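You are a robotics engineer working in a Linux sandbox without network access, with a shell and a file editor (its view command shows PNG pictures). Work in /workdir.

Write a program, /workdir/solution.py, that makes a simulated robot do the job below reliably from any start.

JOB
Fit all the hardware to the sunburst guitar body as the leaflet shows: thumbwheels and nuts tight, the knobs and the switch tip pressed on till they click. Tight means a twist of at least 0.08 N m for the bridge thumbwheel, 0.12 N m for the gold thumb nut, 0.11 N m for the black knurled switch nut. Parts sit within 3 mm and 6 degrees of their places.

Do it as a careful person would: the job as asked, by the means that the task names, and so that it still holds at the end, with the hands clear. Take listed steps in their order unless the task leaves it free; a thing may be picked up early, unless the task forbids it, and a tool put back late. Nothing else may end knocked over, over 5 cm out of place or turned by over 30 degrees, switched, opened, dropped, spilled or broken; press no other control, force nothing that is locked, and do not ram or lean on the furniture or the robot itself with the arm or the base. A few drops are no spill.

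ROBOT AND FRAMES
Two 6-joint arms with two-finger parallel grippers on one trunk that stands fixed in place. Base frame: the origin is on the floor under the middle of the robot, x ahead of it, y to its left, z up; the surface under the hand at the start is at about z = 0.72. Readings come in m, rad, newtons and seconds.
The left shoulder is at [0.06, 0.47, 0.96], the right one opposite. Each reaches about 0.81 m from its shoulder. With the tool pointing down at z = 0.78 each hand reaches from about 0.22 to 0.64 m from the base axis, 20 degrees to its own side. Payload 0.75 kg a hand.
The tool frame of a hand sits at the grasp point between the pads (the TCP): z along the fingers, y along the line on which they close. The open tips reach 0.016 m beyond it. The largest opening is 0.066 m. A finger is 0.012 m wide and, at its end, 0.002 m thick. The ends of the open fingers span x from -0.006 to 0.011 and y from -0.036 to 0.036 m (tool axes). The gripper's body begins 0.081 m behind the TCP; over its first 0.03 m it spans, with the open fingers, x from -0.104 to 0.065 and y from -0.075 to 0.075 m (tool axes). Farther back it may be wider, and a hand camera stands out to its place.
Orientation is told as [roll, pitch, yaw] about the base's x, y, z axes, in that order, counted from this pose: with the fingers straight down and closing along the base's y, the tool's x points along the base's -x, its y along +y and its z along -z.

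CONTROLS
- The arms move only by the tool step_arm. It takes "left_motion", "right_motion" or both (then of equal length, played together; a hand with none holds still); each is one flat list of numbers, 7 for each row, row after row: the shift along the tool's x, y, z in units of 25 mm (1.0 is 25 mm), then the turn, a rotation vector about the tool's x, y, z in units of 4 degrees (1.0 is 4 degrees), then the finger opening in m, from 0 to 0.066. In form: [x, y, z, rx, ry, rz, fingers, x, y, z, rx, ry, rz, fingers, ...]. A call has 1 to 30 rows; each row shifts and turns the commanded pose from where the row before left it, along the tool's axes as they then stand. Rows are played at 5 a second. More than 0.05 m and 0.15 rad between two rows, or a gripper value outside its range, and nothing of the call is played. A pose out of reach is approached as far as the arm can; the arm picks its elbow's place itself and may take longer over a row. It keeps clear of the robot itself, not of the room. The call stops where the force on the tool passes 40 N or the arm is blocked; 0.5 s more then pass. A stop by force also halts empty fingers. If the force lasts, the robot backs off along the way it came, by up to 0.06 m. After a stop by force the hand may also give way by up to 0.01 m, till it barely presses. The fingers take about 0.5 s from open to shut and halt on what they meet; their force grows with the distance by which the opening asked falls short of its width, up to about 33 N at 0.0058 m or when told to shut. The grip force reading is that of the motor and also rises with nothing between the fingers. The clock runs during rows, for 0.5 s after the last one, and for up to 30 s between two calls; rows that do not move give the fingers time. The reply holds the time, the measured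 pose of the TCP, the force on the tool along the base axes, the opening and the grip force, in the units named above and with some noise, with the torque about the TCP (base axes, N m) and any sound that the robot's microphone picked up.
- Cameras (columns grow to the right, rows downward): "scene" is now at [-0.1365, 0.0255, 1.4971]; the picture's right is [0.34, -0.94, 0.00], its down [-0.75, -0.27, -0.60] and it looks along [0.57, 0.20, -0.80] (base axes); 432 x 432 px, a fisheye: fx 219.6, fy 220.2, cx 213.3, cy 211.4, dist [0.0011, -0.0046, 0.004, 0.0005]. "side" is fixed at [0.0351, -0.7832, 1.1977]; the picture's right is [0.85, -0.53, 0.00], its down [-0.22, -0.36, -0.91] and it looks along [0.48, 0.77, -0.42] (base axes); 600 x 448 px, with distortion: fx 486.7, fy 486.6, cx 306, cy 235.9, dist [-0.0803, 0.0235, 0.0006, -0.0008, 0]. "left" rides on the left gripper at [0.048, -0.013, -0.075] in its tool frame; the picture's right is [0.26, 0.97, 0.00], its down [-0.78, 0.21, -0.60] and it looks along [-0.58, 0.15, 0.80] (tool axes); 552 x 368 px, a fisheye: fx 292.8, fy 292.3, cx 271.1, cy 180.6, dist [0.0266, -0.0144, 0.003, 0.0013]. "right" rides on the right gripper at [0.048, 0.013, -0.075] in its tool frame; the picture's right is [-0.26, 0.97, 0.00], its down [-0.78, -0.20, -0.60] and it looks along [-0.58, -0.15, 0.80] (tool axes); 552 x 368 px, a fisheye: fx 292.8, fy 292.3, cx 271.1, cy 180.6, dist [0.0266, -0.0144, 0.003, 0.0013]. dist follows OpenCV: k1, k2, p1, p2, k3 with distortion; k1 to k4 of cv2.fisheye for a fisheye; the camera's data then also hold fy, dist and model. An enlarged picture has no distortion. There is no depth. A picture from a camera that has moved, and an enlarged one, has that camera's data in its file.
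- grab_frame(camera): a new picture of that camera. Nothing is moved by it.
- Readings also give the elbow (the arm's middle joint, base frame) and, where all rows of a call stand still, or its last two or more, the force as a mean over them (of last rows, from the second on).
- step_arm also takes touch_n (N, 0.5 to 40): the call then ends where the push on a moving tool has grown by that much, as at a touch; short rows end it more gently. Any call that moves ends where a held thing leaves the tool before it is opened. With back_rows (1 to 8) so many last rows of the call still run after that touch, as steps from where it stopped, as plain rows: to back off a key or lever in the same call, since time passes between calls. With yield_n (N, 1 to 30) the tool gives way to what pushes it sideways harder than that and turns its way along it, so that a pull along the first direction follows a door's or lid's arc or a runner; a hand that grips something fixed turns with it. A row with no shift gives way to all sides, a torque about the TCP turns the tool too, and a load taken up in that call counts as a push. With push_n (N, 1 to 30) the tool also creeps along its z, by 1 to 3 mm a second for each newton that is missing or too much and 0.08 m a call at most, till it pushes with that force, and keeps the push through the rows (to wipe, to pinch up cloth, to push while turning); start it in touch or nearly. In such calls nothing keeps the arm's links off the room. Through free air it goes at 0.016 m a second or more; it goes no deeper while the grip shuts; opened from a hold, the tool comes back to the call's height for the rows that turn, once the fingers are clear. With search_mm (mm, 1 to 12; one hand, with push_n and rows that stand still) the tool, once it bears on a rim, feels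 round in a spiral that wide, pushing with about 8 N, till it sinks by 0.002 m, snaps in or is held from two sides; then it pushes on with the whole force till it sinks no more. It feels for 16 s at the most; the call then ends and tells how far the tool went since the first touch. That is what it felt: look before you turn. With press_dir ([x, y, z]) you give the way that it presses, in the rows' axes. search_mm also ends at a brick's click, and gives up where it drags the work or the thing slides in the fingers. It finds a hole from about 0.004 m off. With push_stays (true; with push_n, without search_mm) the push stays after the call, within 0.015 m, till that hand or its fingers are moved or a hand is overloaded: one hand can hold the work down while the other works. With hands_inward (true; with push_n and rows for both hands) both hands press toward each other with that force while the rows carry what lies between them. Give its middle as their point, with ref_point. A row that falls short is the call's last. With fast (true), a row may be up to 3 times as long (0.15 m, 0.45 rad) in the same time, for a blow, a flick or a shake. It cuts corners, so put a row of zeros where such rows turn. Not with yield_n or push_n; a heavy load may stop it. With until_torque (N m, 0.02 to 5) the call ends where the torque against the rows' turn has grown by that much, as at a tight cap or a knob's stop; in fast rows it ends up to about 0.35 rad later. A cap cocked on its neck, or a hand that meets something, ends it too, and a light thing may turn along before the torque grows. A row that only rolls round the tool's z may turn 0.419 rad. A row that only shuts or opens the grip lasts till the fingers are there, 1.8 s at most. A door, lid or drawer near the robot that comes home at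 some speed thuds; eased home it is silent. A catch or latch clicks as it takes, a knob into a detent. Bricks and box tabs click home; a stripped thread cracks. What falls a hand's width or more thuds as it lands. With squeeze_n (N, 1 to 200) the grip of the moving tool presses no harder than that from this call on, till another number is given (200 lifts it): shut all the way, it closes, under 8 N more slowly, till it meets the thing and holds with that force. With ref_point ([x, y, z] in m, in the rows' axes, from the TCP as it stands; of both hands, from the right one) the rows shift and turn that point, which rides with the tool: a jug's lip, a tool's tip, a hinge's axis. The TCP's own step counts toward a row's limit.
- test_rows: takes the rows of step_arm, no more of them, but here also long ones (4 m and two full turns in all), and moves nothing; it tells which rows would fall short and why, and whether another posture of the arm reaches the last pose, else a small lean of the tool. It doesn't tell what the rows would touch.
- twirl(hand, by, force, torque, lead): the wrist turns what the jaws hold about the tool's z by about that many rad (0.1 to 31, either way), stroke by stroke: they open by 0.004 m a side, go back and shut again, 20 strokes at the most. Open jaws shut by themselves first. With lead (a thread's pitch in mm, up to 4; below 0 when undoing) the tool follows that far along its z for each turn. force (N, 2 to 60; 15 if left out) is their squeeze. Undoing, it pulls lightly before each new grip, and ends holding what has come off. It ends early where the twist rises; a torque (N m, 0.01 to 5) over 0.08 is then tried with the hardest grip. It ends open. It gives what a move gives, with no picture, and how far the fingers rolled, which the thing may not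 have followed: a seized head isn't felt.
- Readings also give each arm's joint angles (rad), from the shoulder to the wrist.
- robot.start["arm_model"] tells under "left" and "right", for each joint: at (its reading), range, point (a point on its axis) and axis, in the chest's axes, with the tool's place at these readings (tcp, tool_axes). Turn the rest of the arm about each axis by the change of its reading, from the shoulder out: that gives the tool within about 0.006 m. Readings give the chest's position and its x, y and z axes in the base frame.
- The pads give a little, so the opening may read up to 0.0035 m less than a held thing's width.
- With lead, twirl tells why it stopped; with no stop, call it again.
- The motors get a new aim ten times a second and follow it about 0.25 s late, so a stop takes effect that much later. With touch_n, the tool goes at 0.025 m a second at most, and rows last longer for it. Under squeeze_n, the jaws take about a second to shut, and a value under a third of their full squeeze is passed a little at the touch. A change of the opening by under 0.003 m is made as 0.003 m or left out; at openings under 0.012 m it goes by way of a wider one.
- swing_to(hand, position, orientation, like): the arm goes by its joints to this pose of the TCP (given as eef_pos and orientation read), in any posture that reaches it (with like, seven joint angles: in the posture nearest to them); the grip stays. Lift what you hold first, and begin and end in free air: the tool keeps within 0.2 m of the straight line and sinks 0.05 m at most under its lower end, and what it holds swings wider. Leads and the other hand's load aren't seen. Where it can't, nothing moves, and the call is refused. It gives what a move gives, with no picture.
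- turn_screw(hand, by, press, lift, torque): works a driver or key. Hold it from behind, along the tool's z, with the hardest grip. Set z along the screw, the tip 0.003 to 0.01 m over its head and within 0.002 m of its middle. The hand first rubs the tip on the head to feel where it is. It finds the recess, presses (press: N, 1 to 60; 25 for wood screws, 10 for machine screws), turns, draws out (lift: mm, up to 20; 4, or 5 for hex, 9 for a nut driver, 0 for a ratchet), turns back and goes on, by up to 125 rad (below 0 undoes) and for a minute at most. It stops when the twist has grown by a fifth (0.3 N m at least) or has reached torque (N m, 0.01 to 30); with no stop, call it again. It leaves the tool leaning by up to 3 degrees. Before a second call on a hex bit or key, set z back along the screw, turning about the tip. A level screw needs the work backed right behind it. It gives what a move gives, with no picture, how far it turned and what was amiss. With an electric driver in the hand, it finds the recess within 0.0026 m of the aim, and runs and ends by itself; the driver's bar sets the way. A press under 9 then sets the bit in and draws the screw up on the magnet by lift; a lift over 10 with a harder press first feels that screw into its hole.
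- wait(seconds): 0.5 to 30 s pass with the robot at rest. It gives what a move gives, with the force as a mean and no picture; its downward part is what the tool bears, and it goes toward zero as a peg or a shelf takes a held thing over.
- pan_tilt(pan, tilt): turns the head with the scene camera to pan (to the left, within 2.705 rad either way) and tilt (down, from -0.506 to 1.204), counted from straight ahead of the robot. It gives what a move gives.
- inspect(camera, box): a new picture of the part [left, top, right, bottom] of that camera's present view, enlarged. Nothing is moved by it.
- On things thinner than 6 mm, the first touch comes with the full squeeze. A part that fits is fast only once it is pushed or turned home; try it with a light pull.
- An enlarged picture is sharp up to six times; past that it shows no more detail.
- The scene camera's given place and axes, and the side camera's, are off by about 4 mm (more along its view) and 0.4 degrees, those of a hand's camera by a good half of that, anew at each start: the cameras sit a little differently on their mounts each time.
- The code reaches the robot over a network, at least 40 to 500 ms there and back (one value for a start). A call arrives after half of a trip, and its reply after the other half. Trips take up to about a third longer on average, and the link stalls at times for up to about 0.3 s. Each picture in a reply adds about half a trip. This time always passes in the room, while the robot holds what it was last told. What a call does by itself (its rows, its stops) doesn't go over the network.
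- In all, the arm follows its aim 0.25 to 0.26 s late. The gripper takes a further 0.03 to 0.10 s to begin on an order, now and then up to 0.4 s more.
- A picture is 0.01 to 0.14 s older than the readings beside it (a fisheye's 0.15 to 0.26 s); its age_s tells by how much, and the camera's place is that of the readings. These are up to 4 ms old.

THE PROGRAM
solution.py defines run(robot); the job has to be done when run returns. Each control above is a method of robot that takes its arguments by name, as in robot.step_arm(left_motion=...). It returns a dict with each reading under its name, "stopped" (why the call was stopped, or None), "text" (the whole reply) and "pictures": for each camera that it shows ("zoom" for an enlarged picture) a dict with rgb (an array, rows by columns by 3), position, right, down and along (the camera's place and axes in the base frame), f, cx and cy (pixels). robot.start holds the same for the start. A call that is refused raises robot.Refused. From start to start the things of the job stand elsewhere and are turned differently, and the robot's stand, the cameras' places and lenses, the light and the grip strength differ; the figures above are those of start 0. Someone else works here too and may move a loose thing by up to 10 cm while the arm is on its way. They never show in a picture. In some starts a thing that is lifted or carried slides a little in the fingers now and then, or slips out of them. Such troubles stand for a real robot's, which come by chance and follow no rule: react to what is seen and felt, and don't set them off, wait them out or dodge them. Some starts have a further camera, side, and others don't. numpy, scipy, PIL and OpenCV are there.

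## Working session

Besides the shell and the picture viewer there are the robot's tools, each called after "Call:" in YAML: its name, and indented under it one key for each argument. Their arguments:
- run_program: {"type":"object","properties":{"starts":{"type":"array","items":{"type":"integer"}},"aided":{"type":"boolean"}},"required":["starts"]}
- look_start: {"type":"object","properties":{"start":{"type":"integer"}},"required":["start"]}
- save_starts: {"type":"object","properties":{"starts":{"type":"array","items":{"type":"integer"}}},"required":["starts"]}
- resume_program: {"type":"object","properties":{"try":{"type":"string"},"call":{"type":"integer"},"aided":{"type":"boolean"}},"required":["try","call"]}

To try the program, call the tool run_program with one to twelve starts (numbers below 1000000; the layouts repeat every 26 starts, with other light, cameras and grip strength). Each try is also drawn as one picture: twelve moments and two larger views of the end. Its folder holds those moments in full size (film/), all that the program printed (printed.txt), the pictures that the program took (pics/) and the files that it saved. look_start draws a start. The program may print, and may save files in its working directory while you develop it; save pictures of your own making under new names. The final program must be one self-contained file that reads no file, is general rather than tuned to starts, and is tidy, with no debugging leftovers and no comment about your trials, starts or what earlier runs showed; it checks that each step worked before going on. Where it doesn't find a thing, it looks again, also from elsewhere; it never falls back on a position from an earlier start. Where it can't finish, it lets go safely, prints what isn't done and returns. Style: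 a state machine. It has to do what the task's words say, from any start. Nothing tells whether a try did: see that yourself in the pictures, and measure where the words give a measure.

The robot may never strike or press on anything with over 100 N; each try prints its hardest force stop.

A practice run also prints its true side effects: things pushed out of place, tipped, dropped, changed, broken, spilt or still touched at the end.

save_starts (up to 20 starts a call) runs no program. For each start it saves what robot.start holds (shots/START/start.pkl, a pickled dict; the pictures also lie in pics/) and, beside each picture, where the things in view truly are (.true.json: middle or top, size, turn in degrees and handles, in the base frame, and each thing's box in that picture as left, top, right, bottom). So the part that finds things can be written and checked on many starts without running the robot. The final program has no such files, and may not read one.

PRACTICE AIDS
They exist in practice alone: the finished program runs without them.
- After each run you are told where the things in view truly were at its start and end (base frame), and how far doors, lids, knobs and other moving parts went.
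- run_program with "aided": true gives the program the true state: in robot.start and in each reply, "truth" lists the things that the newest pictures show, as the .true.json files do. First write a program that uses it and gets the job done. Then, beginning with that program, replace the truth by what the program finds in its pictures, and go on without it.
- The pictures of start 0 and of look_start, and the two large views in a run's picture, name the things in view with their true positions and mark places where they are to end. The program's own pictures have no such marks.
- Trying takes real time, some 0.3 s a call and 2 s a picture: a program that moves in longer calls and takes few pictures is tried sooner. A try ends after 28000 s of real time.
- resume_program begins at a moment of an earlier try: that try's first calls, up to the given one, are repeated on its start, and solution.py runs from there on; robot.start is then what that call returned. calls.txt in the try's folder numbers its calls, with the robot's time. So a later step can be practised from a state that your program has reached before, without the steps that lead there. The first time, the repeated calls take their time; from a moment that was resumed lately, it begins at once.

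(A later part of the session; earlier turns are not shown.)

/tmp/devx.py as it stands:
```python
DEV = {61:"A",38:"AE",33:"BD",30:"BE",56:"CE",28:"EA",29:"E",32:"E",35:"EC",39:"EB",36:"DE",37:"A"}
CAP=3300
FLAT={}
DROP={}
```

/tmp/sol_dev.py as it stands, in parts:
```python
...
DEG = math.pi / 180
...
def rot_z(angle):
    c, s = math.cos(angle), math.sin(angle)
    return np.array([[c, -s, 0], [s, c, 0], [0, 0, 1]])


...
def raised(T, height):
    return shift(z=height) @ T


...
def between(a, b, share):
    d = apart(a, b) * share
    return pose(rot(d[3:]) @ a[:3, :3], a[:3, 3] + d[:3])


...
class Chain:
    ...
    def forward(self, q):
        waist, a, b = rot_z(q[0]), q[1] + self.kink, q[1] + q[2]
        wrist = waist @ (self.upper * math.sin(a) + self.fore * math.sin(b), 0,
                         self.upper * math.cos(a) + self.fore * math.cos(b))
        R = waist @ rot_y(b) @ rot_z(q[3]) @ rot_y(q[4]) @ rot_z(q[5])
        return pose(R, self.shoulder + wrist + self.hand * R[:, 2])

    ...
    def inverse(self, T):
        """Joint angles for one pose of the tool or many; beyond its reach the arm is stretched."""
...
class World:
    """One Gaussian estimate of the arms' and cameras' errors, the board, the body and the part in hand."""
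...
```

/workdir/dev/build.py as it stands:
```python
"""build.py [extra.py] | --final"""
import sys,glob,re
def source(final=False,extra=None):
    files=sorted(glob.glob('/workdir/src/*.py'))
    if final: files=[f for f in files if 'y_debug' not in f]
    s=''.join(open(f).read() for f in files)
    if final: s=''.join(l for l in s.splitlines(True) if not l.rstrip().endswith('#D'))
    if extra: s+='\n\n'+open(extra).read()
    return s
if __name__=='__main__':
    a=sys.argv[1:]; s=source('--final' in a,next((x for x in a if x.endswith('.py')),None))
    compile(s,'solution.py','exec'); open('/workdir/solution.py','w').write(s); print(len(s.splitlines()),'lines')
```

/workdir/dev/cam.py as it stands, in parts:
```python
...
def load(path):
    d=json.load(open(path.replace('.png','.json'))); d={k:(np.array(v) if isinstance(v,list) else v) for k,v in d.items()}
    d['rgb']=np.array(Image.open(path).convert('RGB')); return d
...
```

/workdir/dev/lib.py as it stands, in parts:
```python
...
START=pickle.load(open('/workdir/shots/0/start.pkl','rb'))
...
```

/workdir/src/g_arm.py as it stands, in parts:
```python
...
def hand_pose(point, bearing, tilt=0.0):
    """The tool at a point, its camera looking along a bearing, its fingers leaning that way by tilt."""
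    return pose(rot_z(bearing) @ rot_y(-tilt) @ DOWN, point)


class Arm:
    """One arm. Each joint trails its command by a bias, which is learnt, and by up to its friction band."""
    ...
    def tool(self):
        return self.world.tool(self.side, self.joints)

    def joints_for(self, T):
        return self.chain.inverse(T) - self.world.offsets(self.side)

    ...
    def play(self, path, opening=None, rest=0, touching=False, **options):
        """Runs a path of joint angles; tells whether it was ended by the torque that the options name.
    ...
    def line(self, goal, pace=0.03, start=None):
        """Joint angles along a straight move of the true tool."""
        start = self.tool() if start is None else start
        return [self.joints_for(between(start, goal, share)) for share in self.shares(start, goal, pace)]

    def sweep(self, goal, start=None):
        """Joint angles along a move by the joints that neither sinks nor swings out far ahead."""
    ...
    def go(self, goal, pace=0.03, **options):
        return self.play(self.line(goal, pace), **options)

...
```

```bash
cd /workdir && sed -n '/STATE INSERT switch nut/,/STATE RELEASE switch nut/p' runs/021_start39/log.txt | sed 's/  */ /g' | grep -v "^ update\|^picture" | cut -c1-170; echo; sed -n '/STATE REGRIP switch nut/,/STATE SEARCH switch nut/p' runs/021_start30/log.txt | sed 's/  */ /g' | grep -v "^picture" | cut -c1-170
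```

```text
STATE INSERT switch nut tries 1 real 2613 cpu 61 pic 158
R t 1022 rows 21 miss [ 1.3 -4.9 -7.9 -27.2 5.3 -21.7] F [-11.4 -8.6 -0.3] Mz -0.03 gap 15.7 grip 26.2 
R t 1023 rows 1 miss [-0.2 -1.8 -5. -4.2 1.3 -1.2] F [4.6 3.1 1. ] Mz 0.04 gap 15.7 grip 26.5 
STATUS xyz [ 0.2 -2.6 22.7] axis [0.2 0.2] yaw -89.8 q 0.716
R t 1025 rows 1 miss [ 2.4 1.4 7.8 3.7 -6.2 3.4] F [-2.1 -1.4 -2.9] Mz -0.05 gap 15.7 grip 26.1 
R t 1027 rows 2 miss [ 2.3 1.2 4. 1.4 -7.7 2. ] F [ 4.4 2.4 -1.3] Mz -0.03 gap 15.7 grip 26.9 
MISHAP INSERT the hand is held up
STATE RECOVER switch nut tries 2 real 2634 cpu 61.3 pic 160
R t 1029 rows 5 miss [ 0.4 0.1 1.3 1.8 -8.4 -5.1] F [12.9 7.6 -1.7] Mz 0.01 gap 15.7 grip 26.1 
STATE CARRY switch nut tries 2 real 2641 cpu 61.6 pic 162
STATUS xyz [ 3.1 0.9 63.7] axis [-1.2 -0.1] yaw 89.7 q 0.725
HELD 15.7 [-0. -0. -0.1 5.4 2.4 -1.4] 0.725
WAY goal 6.77 0 [ 86.2 -90.9 7.4]
STATE INSERT switch nut tries 2 real 2643 cpu 61.6 pic 163
R t 1032 rows 4 miss [-1.8 -2.8 -7. -7.5 12.2 -3.8] F [4.5 1.3 1.3] Mz 0.04 gap 15.7 grip 25.9 
STATUS xyz [-2.3 -2.8 21.8] axis [0.6 0.5] yaw 83.7 q 0.671
R t 1034 rows 1 miss [-1. -0.9 -0.5 -2.5 4.7 3.6] F [ 3.1 1.6 -3.9] Mz -0.01 gap 15.7 grip 25.7 
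R t 1037 rows 4 miss [-1.4 -1.1 -5.8 -4. 11.6 2. ] F [-7.3 -4.5 -1. ] Mz -0.04 gap 15.7 grip 26.2 stopped in row 5 (right hand): the force on the tool passed its limit at
MISHAP INSERT stopped in row 5 (right hand): the force on the tool passed its limit at 40 N (the readings are from after the stop); the commanded pose is now the measured
STATE RECOVER switch nut tries 3 real 2658 cpu 62 pic 165
R t 1039 rows 5 miss [ 0.6 -1.3 6.9 5.1 -18.7 -5.8] F [ 4. 2.8 -4.2] Mz -0.05 gap 15.7 grip 25.9 
STATE CARRY switch nut tries 3 real 2667 cpu 62.3 pic 167
STATUS xyz [ 0.9 -2.1 46.2] axis [-0.6 0.2] yaw 84 q 0.733
HELD 15.7 [-0. -0. 0.1 5.7 4.7 -1.4] 0.733
WAY goal 6.45 0 [ 86.2 -90.9 7.4]
STATE INSERT switch nut tries 3 real 2669 cpu 62.5 pic 168
R t 1042 rows 2 miss [-2. 1. 0.4 1.2 -3.6 -2.6] F [-10.8 -6.2 0.3] Mz -0.03 gap 15.7 grip 25.5 
STATUS xyz [-2.2 1.4 29.6] axis [-0.2 0.1] yaw -90 q 0.731
R t 1045 rows 1 miss [-1. -0.3 0.8 -0.9 -4.1 1.5] F [-5.8 -3.3 1.7] Mz 0.00 gap 15.7 grip 25.8 
R t 1046 rows 4 miss [ 2.4 1. 0.9 -0.7 -0.4 2.6] F [-11.1 -6.7 1.2] Mz 0.03 gap 15.7 grip 25.6 
STATUS xyz [ 2.5 0.9 15.4] axis [0.1 0.1] yaw -89.9 q 0.761
R t 1049 rows 4 miss [ 0.9 0.1 1.4 2.8 -2.1 3.7] F [10.2 6.1 -1.8] Mz 0.05 gap 15.7 grip 26.1 
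R t 1052 rows 7 touch [-0. -0.3 1.6 0.5 2.4 -2.3] F [0.4 0.5 6.2] Mz 0.07 gap 15.7 grip 26.4 
STATUS xyz [-0.6 0. 7.9] axis [0.2 0.2] yaw 90 q 0.721
R t 1060 rows 15 touch [-0.2 -0.6 1.1 -6.4 -0.7 -3.2] F [-13. -10.8 4.3] Mz 0.08 gap 15.7 grip 26.2 {'until_torque': 0.12} 
STROKE 120 of 120 free turns 0.33 strain 0 z 7.07 seen [7.4 7.4]
STATE RELEASE switch nut tries 3 real 2737 cpu 63.4 pic 174

STATE REGRIP switch nut tries 2 real 2826 cpu 72.3 pic 218
PLAN switch nut right from body [ 86.6 -91. 7.6] lean 0.32 cost 11.7 14.8 tilt 40 exact True skew 0 gap 24.3 arc 84
R t 1021 rows 18 miss [ -0.2 -1.5 -2.6 -9.8 8.1 -21. ] F [-3.9 -2. 2.1] Mz 0.01 gap 24.5 grip 0 
R t 1022 rows 1 miss [ 0.4 0.4 0.4 1.3 3. -2.8] F [-10.6 -2.8 2. ] Mz 0.08 gap 24.5 grip 0 
 update 219 doubt 3.48 body 0.71/980 hw 0.61/301 fit 0.54/188 board 0.55/182 by [-1.4 1.4 1.3] [ 0.1 0.2 -0.1]
R t 1024 rows 5 miss [ 1.2 -0.9 1.3 1. -6.7 -0.3] F [1.9 0.8 2.7] Mz 0.11 gap 24.5 grip 0.1 
R t 1025 rows 1 miss [ 0.4 0.4 0.6 0.6 -1.6 -2.3] F [-8.8 -2.9 1.2] Mz -0.07 gap 24.5 grip 0.1 
 update 220 doubt 20.5 hw 0.61/1481 fit 0.77/324 body 0.49/317 board 0.37/165 by [-0.9 1. 0.1] [0.1 0.1 0.1]
 update 220 doubt 3.01 part 0.55/1114 by [-0.6 0.4 0.4] [-0.3 0. 0. ]
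 update 220 doubt 35.2 part 0.56/1120 by [-1.1 0.5 0.6] [-0.7 0.3 -0. ]
grasp miss [1.5 0. 9.3]
R t 1026 rows 2 miss [-1.9 -0.5 -4.8 -4.3 7.4 3.5] F [-10.5 -3. 2.1] Mz -0.11 gap 24.5 grip 0.1 
R t 1027 rows 1 miss [ 1.7 1.1 4.8 8.1 -6.3 -1.8] F [11.4 3.6 -4. ] Mz 0.10 gap 24.5 grip 0.1 
MISHAP REGRIP the hand is held up
STATE RECOVER switch nut tries 3 real 2842 cpu 72.8 pic 220
R t 1028 rows 0 touch F [-1.9 -0.6 -3.2] Mz -0.07 gap 32.5 grip 0.1 
R t 1030 rows 5 miss [ 0.5 0.6 2.9 -0.4 -5.3 4.4] F [ 7.3 1.5 -2.7] Mz -0.07 gap 32.5 grip 0 
STATE CHECK switch nut tries 3 real 2844 cpu 72.8 pic 220
 update 221 doubt 5.66 body 0.73/1012 fit 0.56/152 hw 0.69/131 board 0.65/251 by [-0. -0.1 0.5] [-0. -0.1 -0.3]
 update 222 doubt 1.46 hw 0.60/755 board 0.74/607 fit 0.66/303 body 0.05/487 by [-0. 0.1 0. ] [-0. -0. -0.]
 update 222 doubt 1.46 hw 0.60/754 board 0.74/607 fit 0.68/302 by [-0. 0.1 -0. ] [ 0. -0. 0.]
 update 222 doubt 11.2 part 0.57/1080 by [-0.2 0.1 0.4] [-0.4 0.7 -0. ]
 update 222 doubt 26.1 part 0.56/1082 by [-0.5 0.2 0.6] [-0.6 1. -0. ]
 update 222 doubt 58.7 part 0.56/1082 by [-0.6 0.2 0.7] [-0.6 1.1 -0. ]
CHECK switch nut seen True q 0.817 xyz [-0. -0.1 7.9] axis [-0.1 0.6] yaw 66 fastened False
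STATE REGRIP switch nut tries 4 real 2848 cpu 73.4 pic 222
PLAN switch nut right from body [ 86.2 -91. 7.9] lean 0.615 cost 11.7 14.8 tilt 40 exact True skew 0 gap 24.3 arc 84
R t 1032 rows 1 miss [-0.5 -0.7 -0.9 -1.5 -1.2 2. ] F [14.9 5.8 -3.7] Mz 0.12 gap 24.5 grip 0 
 update 223 doubt 1.96 body 0.73/993 hw 0.63/303 fit 0.50/189 board 0.58/176 by [-0.4 -0.3 -0.2] [ 0. 0.1 -0. ]
R t 1034 rows 5 miss [-2. 0.4 -1.1 0.5 5.2 7. ] F [-8.6 -3.2 2.2] Mz 0.12 gap 24.5 grip 0.2 
R t 1034 rows 1 miss [ 0.4 -0.1 -0.7 -0. 0.1 -5.1] F [0.7 0. 0.5] Mz 0.11 gap 24.5 grip 0 
 update 224 doubt 19.4 hw 0.50/1405 fit 0.80/326 body 0.41/272 board 0.45/166 by [-0.2 1. 0.6] [ 0. -0. 0.1]
 update 224 doubt 2.49 part 0.53/1095 by [ 0.2 -0.1 -0.2] [ 0.1 -0.3 -0. ]
 update 224 doubt 36.2 part 0.54/1095 by [ 0.4 -0.1 -0.4] [ 0.2 -0.5 -0. ]
grasp miss [ 0.5 -1.1 7.8]
R t 1036 rows 1 miss [ 1.3 -0.1 2.3 -1.1 -5.6 -6.2] F [-5.1 -1.6 2. ] Mz 0.11 gap 24.5 grip 0 
R t 1037 rows 1 miss [-0.6 0. -1.8 1.7 3.3 1.8] F [-10.1 -3.4 1.8] Mz -0.08 gap 24.5 grip 0.1 
R t 1038 rows 1 miss [ 0.8 0.3 2. 3. -5.8 -0.1] F [ 9.8 2.7 -3.1] Mz 0.08 gap 24.5 grip 0.1 
R t 1039 rows 1 miss [ 0.1 0.4 2.3 3.9 -2.7 4.5] F [1.6 0.6 1.4] Mz 0.12 gap 24.5 grip 0.2 
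R t 1040 rows 1 miss [ 0.7 -1. -1.5 -4.5 -0. -1.5] F [-8. -2.8 1.1] Mz 0.04 gap 24.5 grip 0 
 update 225 doubt 23 hw 0.59/1325 fit 0.77/341 body 0.08/135 by [-0.1 0.6 0.3] [ 0. -0. -0.]
 update 225 doubt 23 hw 0.59/1324 fit 0.76/341 by [-0.1 0.5 0.3] [ 0. -0. 0.]
 update 225 doubt 2.58 part 0.56/1129 by [ 0. -0. -0.] [ 0.1 -0.1 -0. ]
 update 225 doubt 39.9 part 0.56/1129 by [ 0.1 -0. -0.1] [ 0.2 -0.2 -0. ]
grasp miss [ 0.8 -1.4 -1.7]
R t 1041 rows 1 miss [-0.6 -0.3 -1. 2.4 1.4 -2.1] F [15.4 4.3 -3.9] Mz 0.07 gap 24.5 grip 0.1 
 update 226 doubt 14.5 hw 0.54/1467 fit 0.75/342 body 0.15/163 by [0.2 0.3 0.4] [ 0. -0. -0.]
 update 226 doubt 14.5 hw 0.55/1467 fit 0.75/342 by [0.2 0.3 0.4] [ 0. -0. 0.]
 update 226 doubt 2.57 part 0.55/1121 by [ 0.2 -0. -0.1] [ 0.1 -0.1 -0. ]
 update 226 doubt 40.1 part 0.55/1122 by [ 0.6 -0.1 -0.3] [ 0.2 -0.3 -0. ]
grasp miss [-0.9 -0.6 -1.2]
R t 1043 rows 1 miss [-1.3 -0.9 -3.2 -0.1 6.9 -2.4] F [-11.7 -4.1 2.2] Mz -0.03 gap 24.5 grip 0 
R t 1044 rows 1 miss [-0.7 0.2 -1.3 -0.7 4.7 -2.4] F [1.9 0. 0.1] Mz 0.07 gap 24.5 grip 0.1 
R t 1045 rows 1 miss [-0. -0.7 1.2 3.6 1.9 2.4] F [ 4.2 1.5 -3.2] Mz -0.11 gap 24.5 grip 0 
R t 1046 rows 1 miss [-0.2 -1.6 -4.1 -5.8 7.3 -4.6] F [-8.6 -3. 1.9] Mz -0.06 gap 24.5 grip 0 
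R t 1046 rows 1 miss [-0.3 -0.3 -2.8 -1.2 1.9 2.3] F [ 2.3 0.7 -4.1] Mz -0.04 gap 24.5 grip 0.2 
 update 227 doubt 22.9 hw 0.55/1428 fit 0.77/320 body 0.10/140 by [-0.1 0.3 0. ] [ 0. 0. -0.]
 update 227 doubt 22.9 hw 0.57/1427 fit 0.77/320 by [-0.1 0.3 0. ] [ 0. -0. 0.]
 update 227 doubt 2.6 part 0.55/1139 by [ 0.1 0. -0. ] [ 0. -0. -0.]
 update 227 doubt 40.6 part 0.55/1139 by [ 0.2 -0. -0.1] [ 0.1 -0.1 -0. ]
grasp miss [-0.3 -0.6 -2.8]
MISHAP REGRIP the fingers do not get round the part
STATE RECOVER switch nut tries 5 real 2874 cpu 75 pic 227
R t 1048 rows 0 touch F [ 2.8 1.1 -3.4] Mz -0.06 gap 32.5 grip 0 
R t 1050 rows 5 miss [ 1.1 0.4 2.6 1.2 -6.8 0.8] F [ 0.7 1.2 -3.6] Mz -0.10 gap 32.5 grip 0.1 
STATE CHECK switch nut tries 5 real 2876 cpu 75 pic 227
 update 228 doubt 4.71 body 0.75/988 hw 0.64/250 fit 0.56/125 board 0.60/212 by [-0.8 -0.7 0.4] [-0. 0. 0.2]
 update 229 doubt 1.42 hw 0.34/1426 fit 0.63/294 body 0.22/514 board 0.74/423 by [-0. 0. 0.2] [-0. -0. -0.]
 update 229 doubt 1.42 hw 0.35/1425 fit 0.66/294 board 0.73/405 by [-0. 0. 0.2] [-0. -0. -0.]
 update 229 doubt 11.9 part 0.56/1037 by [-0.1 0. 0.3] [-0.3 0.6 -0. ]
 update 229 doubt 27.6 part 0.56/1038 by [-0.3 0.1 0.4] [-0.4 0.8 -0. ]
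 update 229 doubt 60.1 part 0.56/1039 by [-0.4 0.1 0.5] [-0.4 0.9 -0. ]
CHECK switch nut seen True q 0.797 xyz [0.1 0.1 7.8] axis [-0.1 0.8] yaw 66 fastened False
STATE SEARCH switch nut tries 6 real 2880 cpu 75.5 pic 229
```

```bash
cd /workdir && sed -n '/^class Chain/,/^class /p' src/b_geometry.py; cat dev/plan.py; cat dev/sum.py
```

```text
class Chain:
    """Closed-form kinematics of one arm: waist, shoulder, elbow and a three-axis wrist."""

    def __init__(self, model, chest):
        joints = [0, 1, 3, 4, 5, 6]
        points = np.array(model["point"])[joints] + chest
        self.shoulder = points[1]
        self.upper = np.linalg.norm(points[2] - points[1])
        self.fore = np.linalg.norm(points[4] - points[2])
        self.hand = np.linalg.norm(np.array(model["tcp"]) + chest - points[4])
        self.kink = math.atan2(0.05955, 0.3)
        self.range = np.array(model["range"])[joints]

    def forward(self, q):
        waist, a, b = rot_z(q[0]), q[1] + self.kink, q[1] + q[2]
        wrist = waist @ (self.upper * math.sin(a) + self.fore * math.sin(b), 0,
                         self.upper * math.cos(a) + self.fore * math.cos(b))
        R = waist @ rot_y(b) @ rot_z(q[3]) @ rot_y(q[4]) @ rot_z(q[5])
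        return pose(R, self.shoulder + wrist + self.hand * R[:, 2])

    def wrist(self, T):
        """The wrist as seen from the shoulder, for one pose of the tool or many."""
        return T[..., :3, 3] - self.hand * T[..., :3, 2] - self.shoulder

    def stretch(self, T):
        return np.linalg.norm(self.wrist(T), axis=-1)

    def inverse(self, T):
        """Joint angles for one pose of the tool or many; beyond its reach the arm is stretched."""
        x, y, z = np.moveaxis(self.wrist(T), -1, 0)
        out, waist = np.hypot(x, y), np.arctan2(y, x)
        cosine = (out * out + z * z - self.upper ** 2 - self.fore ** 2) / (2 * self.upper * self.fore)
        bend = np.arccos(np.clip(cosine, -1, 0.9999))
        a = np.arctan2(out, z) - np.arctan2(self.fore * np.sin(bend), self.upper + self.fore * np.cos(bend))
        c, s, cw, sw = (turn(angle)[..., None] for angle in (a + bend, waist) for turn in (np.cos, np.sin))
        level, across = cw * T[..., 0, :3] + sw * T[..., 1, :3], cw * T[..., 1, :3] - sw * T[..., 0, :3]
        under, along = c * level - s * T[..., 2, :3], s * level + c * T[..., 2, :3]
        return np.stack([waist, a - self.kink, bend + self.kink, np.arctan2(across[..., 2], under[..., 2]),
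                         np.arccos(np.clip(along[..., 2], -1, 1)), np.arctan2(along[..., 1], -along[..., 0])], -1)
exec(open('/workdir/dev/lib.py').read())
import json,time
from multiprocessing import Pool
SEL=pickle.load(open('/tmp/sel.pkl','rb'))
class FakeRobot:
    start=START
def one(run):
    job=Job.__new__(Job); w=World(START); n=tags(run)['tile'][-1][0]; x=load_view(run,n+1)[1].x
    for name in ('board','body'): w.x[w.at[name]]=x[w.at[name]]
    arms=[Arm(FakeRobot,w,s) for s in SIDES]; w.parts=[Part(KINDS[k],'board',T,None) for k,T in SEL[run]]; out=[]; t0=time.time()
    for step in STEPS:
        parts=w.loose(step.kind)
        if not parts: out.append(step.kind.name+':missing'); continue
        part=parts[0]; txt=step.kind.name[:7]+':'
        for k in range(5):
            r=Route(w,arms,part,step); h=r.first_hold()
            if not h: txt+='NONE'; break
            txt+='%s%d%s(%.0f)'%(h.arm.side[0].upper(),math.acos(-h.grasp.tool[2,2])/DEG+.5,'s' if h.skew else '' if h.grasp.exact else 'i',r.cost)
            way=r.next_stop(h.arm,h.grasp)
            if not way: txt+='NOWAY'; break
            stop,h2=way
            if stop.step:
                if step.pitch: txt+='/%d'%((h2.bearings[0]-h2.bearings[1])/DEG+.5)
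                break
            txt+='>' if stop.parent=='body' else '>b'; part.parent,part.local=stop.parent,h2.pose
        else: txt+='LOOP'
        out.append(txt); part.fitted,part.parent,part.local=True,'body',step.place(step.final)
    print(run,np.round(w.body()[:2,3],3),'%.0fs'%(time.time()-t0),' '.join(out),flush=True)
if __name__=='__main__':
    np.set_printoptions(precision=3)
    Pool(2).map(one,[r for r in SEL if len(sys.argv)<2 or r.split('start')[1] in sys.argv[1:]],1)
import sys,glob,re
for d in sorted(glob.glob('/workdir/runs/%s_start*'%sys.argv[1])):
    try: L=open(d+'/log.txt',errors='ignore').read().split('\n')
    except FileNotFoundError: continue
    t=0;last=(0,0,0,0);out=[];taps=0;mis=0;name='survey'
    for l in L:
        m=re.match(r'[LR] t ([\d.]+)',l)
        if m: t=float(m[1])
        if l.startswith('MISHAP'): mis+=1
        m=re.match(r'STATE (\w+) (.*?) ?tries \d+ real ([\d.e+-]+) cpu ([\d.e+-]+) pic (\d+)',l)
        if m:
            now=(t,float(m[3]),float(m[4]),int(m[5])); name=m[2] or 'survey'
            if m[1]=='NEXT':
                out.append('%s %d/%d%s'%(''.join(w[:3] for w in name.split()),now[0]-last[0],now[3]-last[3],'!%d'%mis if mis else '')); last=now; mis=0
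    print(d.split('start')[1],'t %d real %d cpu %d pics %d:'%(t,*now[1:]),', '.join(out),'| at',name if t>last[0]+30 else '', '!%d'%mis if mis else '')
```

```bash
cd /workdir && cat > /tmp/amp.py <<'E'
exec(open('/workdir/dev/lib.py').read())
w=World(START); c=w.chain['right']; print(c.upper,c.fore,c.hand,c.range[1:3])
for st in (0.5,0.53,0.55,0.565,0.575,0.585,0.59,0.594):
    def q(r):
        T=hand_pose(np.zeros(3),0,22*DEG); wr=c.shoulder+np.array([math.sqrt(r*r-0.0**2),0,0.0]); T[:3,3]=wr+c.hand*T[:3,2]; return c.inverse(T)
    a,b=q(st),q(st+1e-4); d=(b-a)/1e-4*1e-3
    stuck=b.copy(); stuck[1]=a[1]
    print(st,'dq mrad/mm',np.round(d*1e3,1),'stuck error mm',np.round((c.forward(stuck)-c.forward(b))[:3,3]*1e4,2))
E
python3 /tmp/amp.py; ls /tmp/sel.pkl; cat dev/lib.py | head -40
```

```text
0.3058042020640005 0.29997889925793114 0.1997202293209178 [[-1.8  1.2]
 [ 0.   3.1]]
0.5 dq mrad/mm [ 0.   2.9 -5.8  0.   3.   0. ] stuck error mm [0.5 0.  1.7]
0.53 dq mrad/mm [ 0.   3.4 -6.8  0.   3.5  0. ] stuck error mm [0.6 0.  2. ]
0.55 dq mrad/mm [ 0.   3.9 -7.9  0.   4.   0. ] stuck error mm [0.7 0.  2.4]
0.565 dq mrad/mm [ 0.   4.5 -9.2  0.   4.6  0. ] stuck error mm [0.8 0.  2.9]
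0.575 dq mrad/mm [  0.    5.2 -10.5   0.    5.3   0. ] stuck error mm [1.  0.  3.4]
0.585 dq mrad/mm [  0.    6.3 -12.7   0.    6.4   0. ] stuck error mm [1.2 0.  4.2]
0.59 dq mrad/mm [  0.    7.2 -14.6   0.    7.4   0. ] stuck error mm [1.3 0.  4.8]
0.594 dq mrad/mm [  0.    8.3 -16.9   0.    8.5   0. ] stuck error mm [1.5 0.  5.6]
/tmp/sel.pkl
import sys,os; sys.path.insert(0,'/workdir/dev')
os.environ['OPENBLAS_NUM_THREADS']='1'
import build
open('/tmp/sol_dev.py','w').write(build.source()); exec(compile(build.source(),'/tmp/sol_dev.py','exec'))
import glob
from PIL import Image
_log[0]=sys.stdout
START=pickle.load(open('/workdir/shots/0/start.pkl','rb'))
def sheet(ims,out='/tmp/m1.png',cols=3,w=None):
    if w: ims=[cv2.resize(i,(w,i.shape[0]*w//i.shape[1]),interpolation=cv2.INTER_AREA) for i in ims]
    H=max(i.shape[0] for i in ims); W=max(i.shape[1] for i in ims); M=np.zeros((H*((len(ims)+cols-1)//cols),W*cols,3),np.uint8)
    for k,i in enumerate(ims): M[k//cols*H:k//cols*H+i.shape[0],k%cols*W:k%cols*W+i.shape[1]]=i
    Image.fromarray(M).save(out)
def load_view(run,n,world=None):
    d,x,cov,mount,balance,parts,tag=pickle.load(open(f'/workdir/runs/{run}/v/{n:04d}.pkl','rb'))
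    w=world or World(START); w.x,w.cov,w.mount=x,cov,mount
    v=View.__new__(View); v.__dict__.update(d); v.rgb=cv2.imdecode(d['png'],1); del v.png; v.maps={}; v.tag=tag
    v.smooth=cv2.GaussianBlur(v.rgb.astype(np.float32),(0,0),.8)
    if 'Part' in globals():
        w.parts=[]
        for p in parts:
            q=Part.__new__(Part); q.__dict__.update(p); q.kind=KINDS[p['kind']]; w.parts.append(q)
        w.joints=d.get('all_joints',{}); w.tracked=w.parts[d['tracked']] if d.get('tracked') is not None else None
    return v,w
def tags(run):
    out={}
    for l in open(f'/workdir/runs/{run}/log.txt'):
        if l.startswith('TAG'):
            a=l.replace('[',' ').replace(']',' ').split(); out.setdefault(a[2],[]).append((int(a[1]),np.array(a[3:6],float)*MM))
    return out
def crop(v,w,p,r,size=330,gamma=.75):
    c=carry(inv(w.eye(v)),p); u=v.project(c); k=size/2/(r/c[2]*v.focus[0]); M=np.array([[k,0,size/2-k*u[0]],[0,k,size/2-k*u[1]]])
    return (255*(cv2.warpAffine(v.rgb,M,(size,size),flags=cv2.INTER_CUBIC)/255.)**gamma).astype(np.uint8),M
```

```bash
cd /workdir && cat dev/go.sh && cat > /tmp/x.py <<'E'
def run(robot):
    world = World(robot.start); arm = Arm(robot, world, "right"); data = []
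    def pose_at(stretch, bearing=0.6):
        T = hand_pose(np.zeros(3), bearing, 25 * DEG)
        T[:3, 3] = arm.chain.shoulder + rot_z(bearing) @ np.array([math.sqrt(stretch ** 2 - 0.09 ** 2), 0, 0.09]) + arm.chain.hand * T[:3, 2]
        return T
    def do(tag, path):
        before = arm.joints
        arm.play(path, rest=1, touching=True)
        data.append((tag, path[-1], arm.joints, arm.command, before, arm.force, arm.tool()[:3, 3] - arm.world.tool("right", path[-1])[:3, 3]))
    for stretch, bearing in ((0.588, 0.6), (0.565, 0.4)):
        T = pose_at(stretch, bearing)
        arm.play(arm.sweep(raised(T, 0.02)), rest=1); arm.go(T, rest=1); arm.go(raised(T, 0.015), rest=1); arm.go(T, rest=1)
        for k in range(14):
            do(("up", stretch), arm.line(raised(T, 0.015), 0.008)); do(("down", stretch), arm.line(T, 0.008))
        for k in range(16):
            do(("runup6", stretch), arm.line(raised(T, 0.006), 0.008) + arm.line(T, 0.008, raised(T, 0.006)))
        for k in range(16):
            do(("runup12", stretch), arm.line(raised(T, 0.012), 0.012) + arm.line(T, 0.008, raised(T, 0.012)))
        for k in range(16):
            do(("short", stretch), arm.line(T, 0.008))
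    pickle.dump(data, open("data.pkl", "wb"))
E
dev/go.sh '{}' /tmp/x.py
```

```text
#!/bin/bash
# go.sh 'DEV dict' [extra code file]
cd /workdir; echo "DEV = $1" > /tmp/devx.py; [ -n "$2" ] && cat $2 >> /tmp/devx.py; python3 dev/build.py /tmp/devx.py; python3 -m pyflakes solution.py 2>/dev/null | head
2633 lines
```

Call:
run_program:
  starts: [39,30,36]

```text
start 39: the program ran to its end; ended at 278 s after 160 calls; force stops 0; side effects: none; picture: runs/022_start39/film.png
truly, at the start (base frame, m): cream twin-coil pickup middle [0.563, 0.253, 0.742], turned -126.0 degrees; pickup ring middle [0.59, 0.368, 0.733], turned -90.0 degrees; black twin-coil pickup middle [0.452, 0.296, 0.742], turned 75.0 degrees; pickup ring middle [0.475, 0.368, 0.733], turned -90.0 degrees; narrow copper coil middle [0.323, 0.283, 0.742], turned 69.0 degrees; white coil cover middle [0.336, 0.386, 0.736], turned 43.0 degrees; six-saddle bridge middle [0.592, -0.327, 0.736], turned -88.0 degrees; gold tailpiece middle [0.57, -0.415, 0.735], turned -90.0 degrees; cream switch washer middle [0.385, -0.305, 0.738], turned -90.0 degrees; barrel jack middle [0.419, -0.494, 0.729], turned 167.0 degrees; bridge thumbwheel middle [0.373, -0.342, 0.732], turned 161.0 degrees; gold thumb nut middle [0.599, -0.362, 0.735], turned 103.0 degrees; bridge thumbwheel middle [0.287, -0.385, 0.723], turned -81.0 degrees; gold thumb nut middle [0.474, -0.445, 0.735], turned -42.0 degrees; amber speed knob middle [0.528, -0.37, 0.736], turned 87.0 degrees; amber speed knob middle [0.335, -0.401, 0.736], turned -90.0 degrees
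truly, at the end (base frame, m): cream twin-coil pickup middle [0.563, 0.253, 0.742], turned -126.0 degrees; pickup ring middle [0.59, 0.368, 0.733], turned -90.0 degrees; black twin-coil pickup middle [0.452, 0.296, 0.742], turned 75.0 degrees; pickup ring middle [0.475, 0.368, 0.733], turned -90.0 degrees; narrow copper coil middle [0.323, 0.283, 0.742], turned 69.0 degrees; white coil cover middle [0.336, 0.386, 0.736], turned 43.0 degrees; six-saddle bridge middle [0.592, -0.327, 0.736], turned -88.0 degrees; gold tailpiece middle [0.57, -0.415, 0.735], turned -90.0 degrees; cream switch washer middle [0.385, -0.305, 0.738], turned -90.0 degrees; barrel jack middle [0.419, -0.494, 0.729], turned 167.0 degrees; bridge thumbwheel middle [0.373, -0.342, 0.732], turned 161.0 degrees; gold thumb nut middle [0.599, -0.362, 0.735], turned 103.0 degrees; bridge thumbwheel middle [0.287, -0.385, 0.723], turned -81.0 degrees; gold thumb nut middle [0.474, -0.445, 0.735], turned -42.0 degrees; amber speed knob middle [0.528, -0.37, 0.736], turned 87.0 degrees; amber speed knob middle [0.335, -0.401, 0.736], turned -90.0 degrees

start 30: the program ran to its end; ended at 238 s after 160 calls; force stops 0; side effects: none; picture: runs/022_start30/film.png
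truly, at the start (base frame, m): cream twin-coil pickup middle [0.687, 0.208, 0.742], turned 76.0 degrees; pickup ring middle [0.69, 0.318, 0.733], turned -90.0 degrees; black twin-coil pickup middle [0.534, 0.24, 0.742], turned 3.0 degrees; pickup ring middle [0.575, 0.318, 0.733], turned -90.0 degrees; narrow copper coil middle [0.461, 0.211, 0.742], turned 92.0 degrees; white coil cover middle [0.445, 0.334, 0.736], turned -113.0 degrees; six-saddle bridge middle [0.623, -0.367, 0.736], turned -94.0 degrees; gold tailpiece middle [0.67, -0.465, 0.735], turned -90.0 degrees; cream switch washer middle [0.485, -0.355, 0.738], turned -90.0 degrees; barrel jack middle [0.664, -0.521, 0.743], turned 175.0 degrees; bridge thumbwheel middle [0.638, -0.429, 0.732], turned -29.0 degrees; gold thumb nut middle [0.452, -0.415, 0.735], turned 13.0 degrees; bridge thumbwheel middle [0.696, -0.363, 0.732], turned -122.0 degrees; gold thumb nut middle [0.578, -0.493, 0.735], turned -92.0 degrees; amber speed knob middle [0.392, -0.354, 0.732], turned 68.0 degrees; amber speed knob middle [0.457, -0.456, 0.736], turned -29.0 degrees
truly, at the end (base frame, m): cream twin-coil pickup middle [0.687, 0.208, 0.742], turned 76.0 degrees; pickup ring middle [0.69, 0.318, 0.733], turned -90.0 degrees; black twin-coil pickup middle [0.534, 0.24, 0.742], turned 3.0 degrees; pickup ring middle [0.575, 0.318, 0.733], turned -90.0 degrees; narrow copper coil middle [0.461, 0.211, 0.742], turned 92.0 degrees; white coil cover middle [0.445, 0.334, 0.736], turned -113.0 degrees; six-saddle bridge middle [0.623, -0.367, 0.736], turned -94.0 degrees; gold tailpiece middle [0.67, -0.465, 0.735], turned -90.0 degrees; cream switch washer middle [0.485, -0.355, 0.738], turned -90.0 degrees;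 barrel jack middle [0.664, -0.521, 0.743], turned 175.0 degrees; bridge thumbwheel middle [0.638, -0.429, 0.732], turned -29.0 degrees; gold thumb nut middle [0.452, -0.415, 0.735], turned 13.0 degrees; bridge thumbwheel middle [0.696, -0.363, 0.732], turned -122.0 degrees; gold thumb nut middle [0.578, -0.493, 0.735], turned -92.0 degrees; amber speed knob middle [0.392, -0.354, 0.732], turned 68.0 degrees; amber speed knob middle [0.457, -0.456, 0.736], turned -29.0 degrees

start 36: the program ran to its end; ended at 279 s after 160 calls; force stops 0; side effects: none; picture: runs/022_start36/film.png
truly, at the start (base frame, m): cream twin-coil pickup middle [0.516, 0.392, 0.742], turned -91.0 degrees; pickup ring middle [0.54, 0.468, 0.733], turned -90.0 degrees; black twin-coil pickup middle [0.398, 0.362, 0.742], turned -81.0 degrees; pickup ring middle [0.403, 0.47, 0.733], turned 166.0 degrees; narrow copper coil middle [0.323, 0.407, 0.742], turned 174.0 degrees; white coil cover middle [0.267, 0.379, 0.736], turned 42.0 degrees; six-saddle bridge middle [0.483, -0.262, 0.736], turned -112.0 degrees; gold tailpiece middle [0.52, -0.315, 0.735], turned -90.0 degrees; cream switch washer middle [0.335, -0.205, 0.738], turned -90.0 degrees; barrel jack middle [0.337, -0.366, 0.743], turned -168.0 degrees; bridge thumbwheel middle [0.409, -0.251, 0.732], turned 102.0 degrees; gold thumb nut middle [0.238, -0.265, 0.726], turned -126.0 degrees; bridge thumbwheel middle [0.447, -0.208, 0.732], turned -12.0 degrees; gold thumb nut middle [0.299, -0.333, 0.735], turned -27.0 degrees; amber speed knob middle [0.285, -0.205, 0.736], turned -90.0 degrees; amber speed knob middle [0.229, -0.199, 0.732], turned -88.0 degrees
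truly, at the end (base frame, m): cream twin-coil pickup middle [0.516, 0.392, 0.742], turned -91.0 degrees; pickup ring middle [0.54, 0.468, 0.733], turned -90.0 degrees; black twin-coil pickup middle [0.398, 0.362, 0.742], turned -81.0 degrees; pickup ring middle [0.403, 0.47, 0.733], turned 166.0 degrees; narrow copper coil middle [0.323, 0.407, 0.742], turned 174.0 degrees; white coil cover middle [0.267, 0.379, 0.736], turned 42.0 degrees; six-saddle bridge middle [0.483, -0.262, 0.736], turned -112.0 degrees; gold tailpiece middle [0.52, -0.315, 0.735], turned -90.0 degrees; cream switch washer middle [0.335, -0.205, 0.738], turned -90.0 degrees; barrel jack middle [0.337, -0.366, 0.743], turned -168.0 degrees; bridge thumbwheel middle [0.409, -0.251, 0.732], turned 102.0 degrees; gold thumb nut middle [0.238, -0.265, 0.726], turned -126.0 degrees; bridge thumbwheel middle [0.447, -0.208, 0.732], turned -12.0 degrees; gold thumb nut middle [0.299, -0.333, 0.735], turned -27.0 degrees; amber speed knob middle [0.285, -0.205, 0.736], turned -90.0 degrees; amber speed knob middle [0.229, -0.199, 0.732], turned -88.0 degrees
```

```bash
cd /workdir && cat > /tmp/an.py <<'E'
import pickle,numpy as np
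np.set_printoptions(precision=1,suppress=True,linewidth=200)
for s in (39,30,36):
    d=pickle.load(open(f'/workdir/runs/022_start{s}/data.pkl','rb')); print('==',s)
    for tag in dict.fromkeys(x[0] for x in d):
        r=[x for x in d if x[0]==tag]; e=np.array([x[6] for x in r])*1e3
        print(tag,'mean',e.mean(0),'sd',e.std(0),'z',e[:,2].round(0).astype(int))
E
python3 /tmp/an.py
```

```text
== 39
('up', 0.588) mean [1.1 1.3 2.6] sd [0.9 0.5 2.4] z [ 7 -1  1  3  0  3  6  0  6  2  1  4  2  2]
('down', 0.588) mean [1.  1.  0.5] sd [1.  0.5 4.1] z [-6  9 -2  1 -1  2  1  1  2 -1  4 -9  4  3]
('runup6', 0.588) mean [-0.3  0.5 -4.4] sd [1.2 0.9 3.9] z [ -3  -1  -3   0  -8  -1  -9   0  -2  -6  -1 -13  -3 -10  -4  -7]
('runup12', 0.588) mean [-0.1 -0.  -3.3] sd [1.2 0.9 2.6] z [-2 -1 -7 -5 -1 -8 -5 -1  1 -7 -1 -2  0 -3 -4 -6]
('short', 0.588) mean [0.7 0.6 1.3] sd [1.2 1.  3.7] z [ 6  6  6  6  6  3  0 -1 -1  2  2 -4 -4 -3 -2 -2]
('up', 0.565) mean [-0.4 -0.3  1.8] sd [0.7 0.5 1.4] z [3 2 2 1 3 0 0 2 2 1 3 5 1 1]
('down', 0.565) mean [ 0.3 -0.3  1.9] sd [0.6 0.5 1. ] z [2 3 3 0 0 2 3 1 3 2 3 1 1 3]
('runup6', 0.565) mean [-0.5 -0.8 -1.6] sd [0.9 0.9 1.6] z [-2  2 -1 -3  0 -1 -5 -3 -1 -1 -3 -1  1 -2 -3 -1]
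('runup12', 0.565) mean [-1.  -0.7  0.9] sd [0.8 0.7 1. ] z [ 1  1  0  1  2  2  3  0  1  1 -1  3  0  1  1 -1]
('short', 0.565) mean [-0.9 -0.8  0.5] sd [0.6 0.4 2.2] z [ 0  0  0  0  0  0  0  0 -5 -4  2  3  3  3  2  2]
== 30
('up', 0.588) mean [-1.1 -0.1  0.2] sd [0.5 0.8 2.6] z [ 0  2  4 -1 -2 -4  3  3  3 -1 -4 -1 -2  3]
('down', 0.588) mean [-1.4 -0.5 -1.9] sd [0.6 0.7 1.6] z [-4  1  0 -3 -2 -2 -1 -5 -3  0 -1 -1 -2 -2]
('runup6', 0.588) mean [-1.6 -0.9 -5. ] sd [1.  0.8 2.8] z [ -5  -5  -6  -5  -6  -8  -8  -7  -1  -3 -11  -2  -4  -4   0  -2]
('runup12', 0.588) mean [-0.9  0.  -2.1] sd [0.6 0.8 1.4] z [-2  0 -1 -2 -5 -3 -4 -2 -1 -1 -5 -1 -1 -1 -2 -3]
('short', 0.588) mean [-0.8  0.1 -1.4] sd [0.5 0.4 1.1] z [-1 -2  0  0 -1 -2 -2 -2 -2 -2 -2 -2 -3  1  1 -2]
('up', 0.565) mean [0.4 0.5 2.3] sd [0.6 0.7 1.3] z [2 3 1 1 1 7 3 2 2 2 2 2 2 3]
('down', 0.565) mean [0.3 0.6 0.6] sd [0.4 0.5 0.6] z [ 2  1  1  0  1  0 -1  1  1  0  0  1  1  1]
('runup6', 0.565) mean [ 0.1  0.  -0.8] sd [0.6 0.7 1.5] z [ 0 -2  0 -3  0 -1 -4 -2 -3  1  1  0 -2  1  1 -1]
('runup12', 0.565) mean [0.3 0.6 0.6] sd [0.8 0.7 1.1] z [ 1  1  1  2 -2  2  0  1  2  1  3  0  0  0 -1  0]
('short', 0.565) mean [-0.1  0.6  1.2] sd [0.4 0.5 0.7] z [1 2 1 1 0 1 2 2 3 0 0 1 1 1 2 2]
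== 36
('up', 0.588) mean [1.1 0.6 4.3] sd [0.5 0.3 2.7] z [9 2 4 5 2 9 1 4 9 3 5 3 3 2]
('down', 0.588) mean [ 0.4  0.1 -0.8] sd [0.4 0.4 2. ] z [ 0  0  1 -1  1 -4  1  0 -3  0 -5  1 -3  1]
('runup6', 0.588) mean [-0.3 -0.4 -3.7] sd [0.7 0.5 2.3] z [-2 -7 -9 -3 -3 -2 -3 -3  0  0 -6 -4 -4 -6 -3 -1]
('runup12', 0.588) mean [-0.2 -0.3 -2.5] sd [0.6 0.4 2. ] z [-1  1 -2 -4 -4 -5 -4  0 -2 -2 -8 -2 -2 -1 -2 -2]
('short', 0.588) mean [ 0.2  0.  -0.7] sd [0.2 0.2 1.5] z [-2  3 -1 -2  2 -1 -2 -2 -1 -1 -1 -1  1 -1 -1 -2]
('up', 0.565) mean [-0.1 -0.2  1.4] sd [0.5 0.4 1. ] z [2 1 0 2 2 3 1 0 1 3 0 0 2 3]
('down', 0.565) mean [-0.5 -0.3  0. ] sd [0.7 0.5 1.5] z [ 0  2  1 -3  1  1 -1  1 -1  2  0  1 -3  1]
('runup6', 0.565) mean [-0.3 -0.  -1.1] sd [0.5 0.5 1.4] z [-1  0  0  0 -2 -2 -1  0 -2  1  0 -4  0 -3 -2 -3]
('runup12', 0.565) mean [ 0.6  0.3 -0.9] sd [0.4 0.4 0.6] z [ 1 -1  0 -1 -1  0 -2 -2  0 -2 -1 -1 -1 -1 -1 -1]
('short', 0.565) mean [-0.1  0.  -0.7] sd [0.7 0.5 1.3] z [-2 -1  1  1  1 -5  0 -1 -1  0 -1 -1  0 -1 -1 -1]
```

```bash
cd /workdir && cat > /tmp/an.py <<'E'
import pickle,numpy as np
np.set_printoptions(precision=1,suppress=True,linewidth=200)
for s in (39,36):
    d=pickle.load(open(f'/workdir/runs/022_start{s}/data.pkl','rb')); print('==',s)
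    for tag in list(dict.fromkeys(x[0] for x in d))[:5]:
        r=[x for x in d if x[0]==tag]; e=np.array([x[2]-x[1] for x in r])*1e3
        print(tag); 
        for j in (1,2,4): print('   q%d'%(j+1),e[:,j].round(0).astype(int))
        print('   Fr',np.array([np.hypot(*x[5][:2])*np.sign(x[5][0]) for x in r]).round(0).astype(int), 'Fz',np.array([x[5][2] for x in r]).round(0).astype(int))
E
python3 /tmp/an.py
```

```text
== 39
('up', 0.588)
   q2 [ 3 11  6  6  1  6 -7  2  9  0  7  4 12  7]
   q3 [-26 -20 -14 -20   0 -18  -3  -2 -35  -3 -16 -20 -31 -21]
   q5 [11 12  5 13 -5  3  0 -3 12 -5  5  9 25 10]
   Fr [-1  1  7 -1  4  7 11  3 13  7  9 -3 -1  4] Fz [-2 -4 -2 -4 -2 -3 -1 -3 -2 -2 -2 -2 -3 -3]
('down', 0.588)
   q2 [13  1  4  6  9  9  1  3  4 12 -1 13  1  2]
   q3 [ -8 -28   0 -12 -13 -23  -3  -8 -12 -19 -10   2 -14 -11]
   q5 [ 0 13 -5  5  2 10 -3  1  2  5  4 -4  7  1]
   Fr [ 5  5  4  3  3  3  3  2  4 -4  8  9 15 -5] Fz [ 2 -1  2  1  3  1  4  2 -2  1  1  2  0  1]
('runup6', 0.588)
   q2 [ 1 21 20 12 10 10 12  5  8  8  7  7  2  1  4  5]
   q3 [  7 -37 -33 -25   4 -14   5  -8 -11   3 -12  27   6  30   5  13]
   q5 [ -2  22  18  13  -6   1  -5  -1   3  -6   5 -19  -5 -26  -7 -15]
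   Fr [ 5 -3  4  2  9  3  7  3  4  8  3 10  4  7 -6  7] Fz [2 2 2 2 1 1 0 2 1 2 2 1 3 2 0 2]
('runup12', 0.588)
   q2 [-2  3 12  1 20 14 10  1  5  0  8  9  8 12  7  4]
   q3 [  9  -3  -2  12 -37  -4  -5   2 -11  21 -15 -10 -13 -13  -1   9]
   q5 [ -5  -2  -2  -4  20   5   0  -3   2 -11  10   1   3   5  -1  -3]
   Fr [  3   3  -8 -12   2 -11   6   1   3   1  -2   4   2  -9   1 -10] Fz [ 2  3  1  0  2 -1  2  2  3  1  2  2  4  0  1  0]
('short', 0.588)
   q2 [ 2  1  1  1  0  0 -1  2  2  2 -1  6  7  5  5  5]
   q3 [-19 -20 -19 -19 -17  -6   0   0   1  -8  -2  -2  -4  -3  -3  -6]
   q5 [ 9  5  4  4  4 -5  4 -4 -2  3 -2  3  7  5  4  6]
   Fr [-4 13 11  9 10 10 -1  2 11 10 10 -2  1 -1  8  8] Fz [-3  0  0  0  1  0 -3  2 -2 -2 -2  2 -3 -3 -2 -3]
== 36
('up', 0.588)
   q2 [-4  5 -1  4  0  4  2 -3  4 10  2  3  0 -2]
   q3 [-18 -17  -8 -24  -4 -35  -8  -6 -37 -28 -20 -16  -7  -1]
   q5 [12 10  2 17  0 25  5  2 27 19 12 11 -1 -1]
   Fr [ 1  2  1  0  2 -2  3  1 -2  3 17  5 10  6] Fz [-2 -4 -3 -2 -4 -3 -4 -3 -2 -2 -1 -4 -2 -2]
('down', 0.588)
   q2 [ 0  3  1  5  1  8  5 -3  7  0  7  9  4 -1]
   q3 [  1  -4  -5  -6  -4  -3 -13   6  -5   0   2 -20   3  -1]
   q5 [-4  1  0  2 -1 -1  9 -7  5 -1 -4  9 -7  0]
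   Fr [  1  -2   0  -1   1   3   1   1 -12   7   5   1   2  -1] Fz [ 2  1  2  1  2  2  2  2  1 -2  1  2  2  2]
('runup6', 0.588)
   q2 [ 6  4  6  3 -3  4  2  2  4 14 12  4  1  0  0  2]
   q3 [ -5  15  15   3  17  -3   7   9  -7 -26  -5   6  12  19   9   1]
   q5 [  7 -13 -12  -2 -10   0  -5 -11   6  13   0  -4 -11 -14  -5  -1]
   Fr [-11   5   0   2 -12   1 -10   2  -4  -1   5 -10   2   5 -11  -6] Fz [0 1 0 1 0 2 0 2 2 2 1 1 1 2 0 1]
('runup12', 0.588)
   q2 [ 2  3  3  7  2  6  7  3  3  4  3 -3 -1  0  0  4]
   q3 [ 1 -8  2 -1  8  3 -2 -8  0 -2 19 12 10  3  6 -2]
   q5 [ -3   3  -4   5  -9  -4   4   7  -3  -1 -16 -10  -8  -2  -6   5]
   Fr [ -4   2   2 -13   0   5 -10   1  -1  -1   5   0  -1   0   3   1] Fz [2 2 2 0 2 2 0 3 2 2 1 2 2 2 2 2]
('short', 0.588)
   q2 [ 2 -7  7  3 -5  7  5  4  4  3  2  1  1 -1  5  2]
   q3 [  3   7 -11   2   3 -10  -3  -3  -4  -4  -1   1  -5   6  -9   4]
   q5 [-1 -6  8 -3 -4  6  0  0  2  2  1  0  0 -8  9 -4]
   Fr [ 11   1  -7  12  10 -12  14  13  11  11  15  14   7  16  -4  13] Fz [-1 -3  0 -2 -2  0 -1 -2 -2 -2 -2 -2 -2 -2  2 -2]
```

```bash
cd /workdir && python3 - <<'E'
s=open('/tmp/x.py').read()
a=s.index("    for stretch, bearing in"); 
s=s[:a].replace("def do(tag, path):","def do(tag, path, rest=1):").replace("rest=1, touching","rest=rest, touching")+'''    T = pose_at(0.588); U = raised(T, 0.02)
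    arm.play(arm.sweep(U), rest=1); arm.go(T, rest=1); arm.go(U, rest=1); arm.go(T, rest=1)
    lin = lambda A, B, n: [arm.joints_for(between(A, B, s)) for s in np.linspace(0, 1, n + 1)[1:]]
    for tag, n, rest in (("one", 1, 1), ("one0", 1, 0), ("one4", 1, 4), ("ten", 10, 1), ("three", 3, 1)):
        for k in range(16):
            do(("up", tag), lin(T, U, n), rest); do(("down", tag), lin(U, T, n), rest)
    pickle.dump(data, open("data.pkl", "wb"))
'''
open('/tmp/x.py','w').write(s)
E
dev/go.sh '{}' /tmp/x.py; cat > /tmp/an.py <<'E'
import pickle,numpy as np,glob
np.set_printoptions(precision=1,suppress=True,linewidth=200)
for f in sorted(glob.glob('/workdir/runs/023_start*/data.pkl')):
    d=pickle.load(open(f,'rb')); print('==',f)
    for tag in dict.fromkeys(x[0] for x in d):
        r=[x for x in d if x[0]==tag]; e=np.array([x[6] for x in r])*1e3; q=np.array([x[2]-x[1] for x in r])*1e3
        print(tag,'mean',e.mean(0),'sd',e.std(0),'sdq',q.std(0)[1:3],'z',e[:,2].round(0).astype(int))
E
```

```text
2628 lines
```

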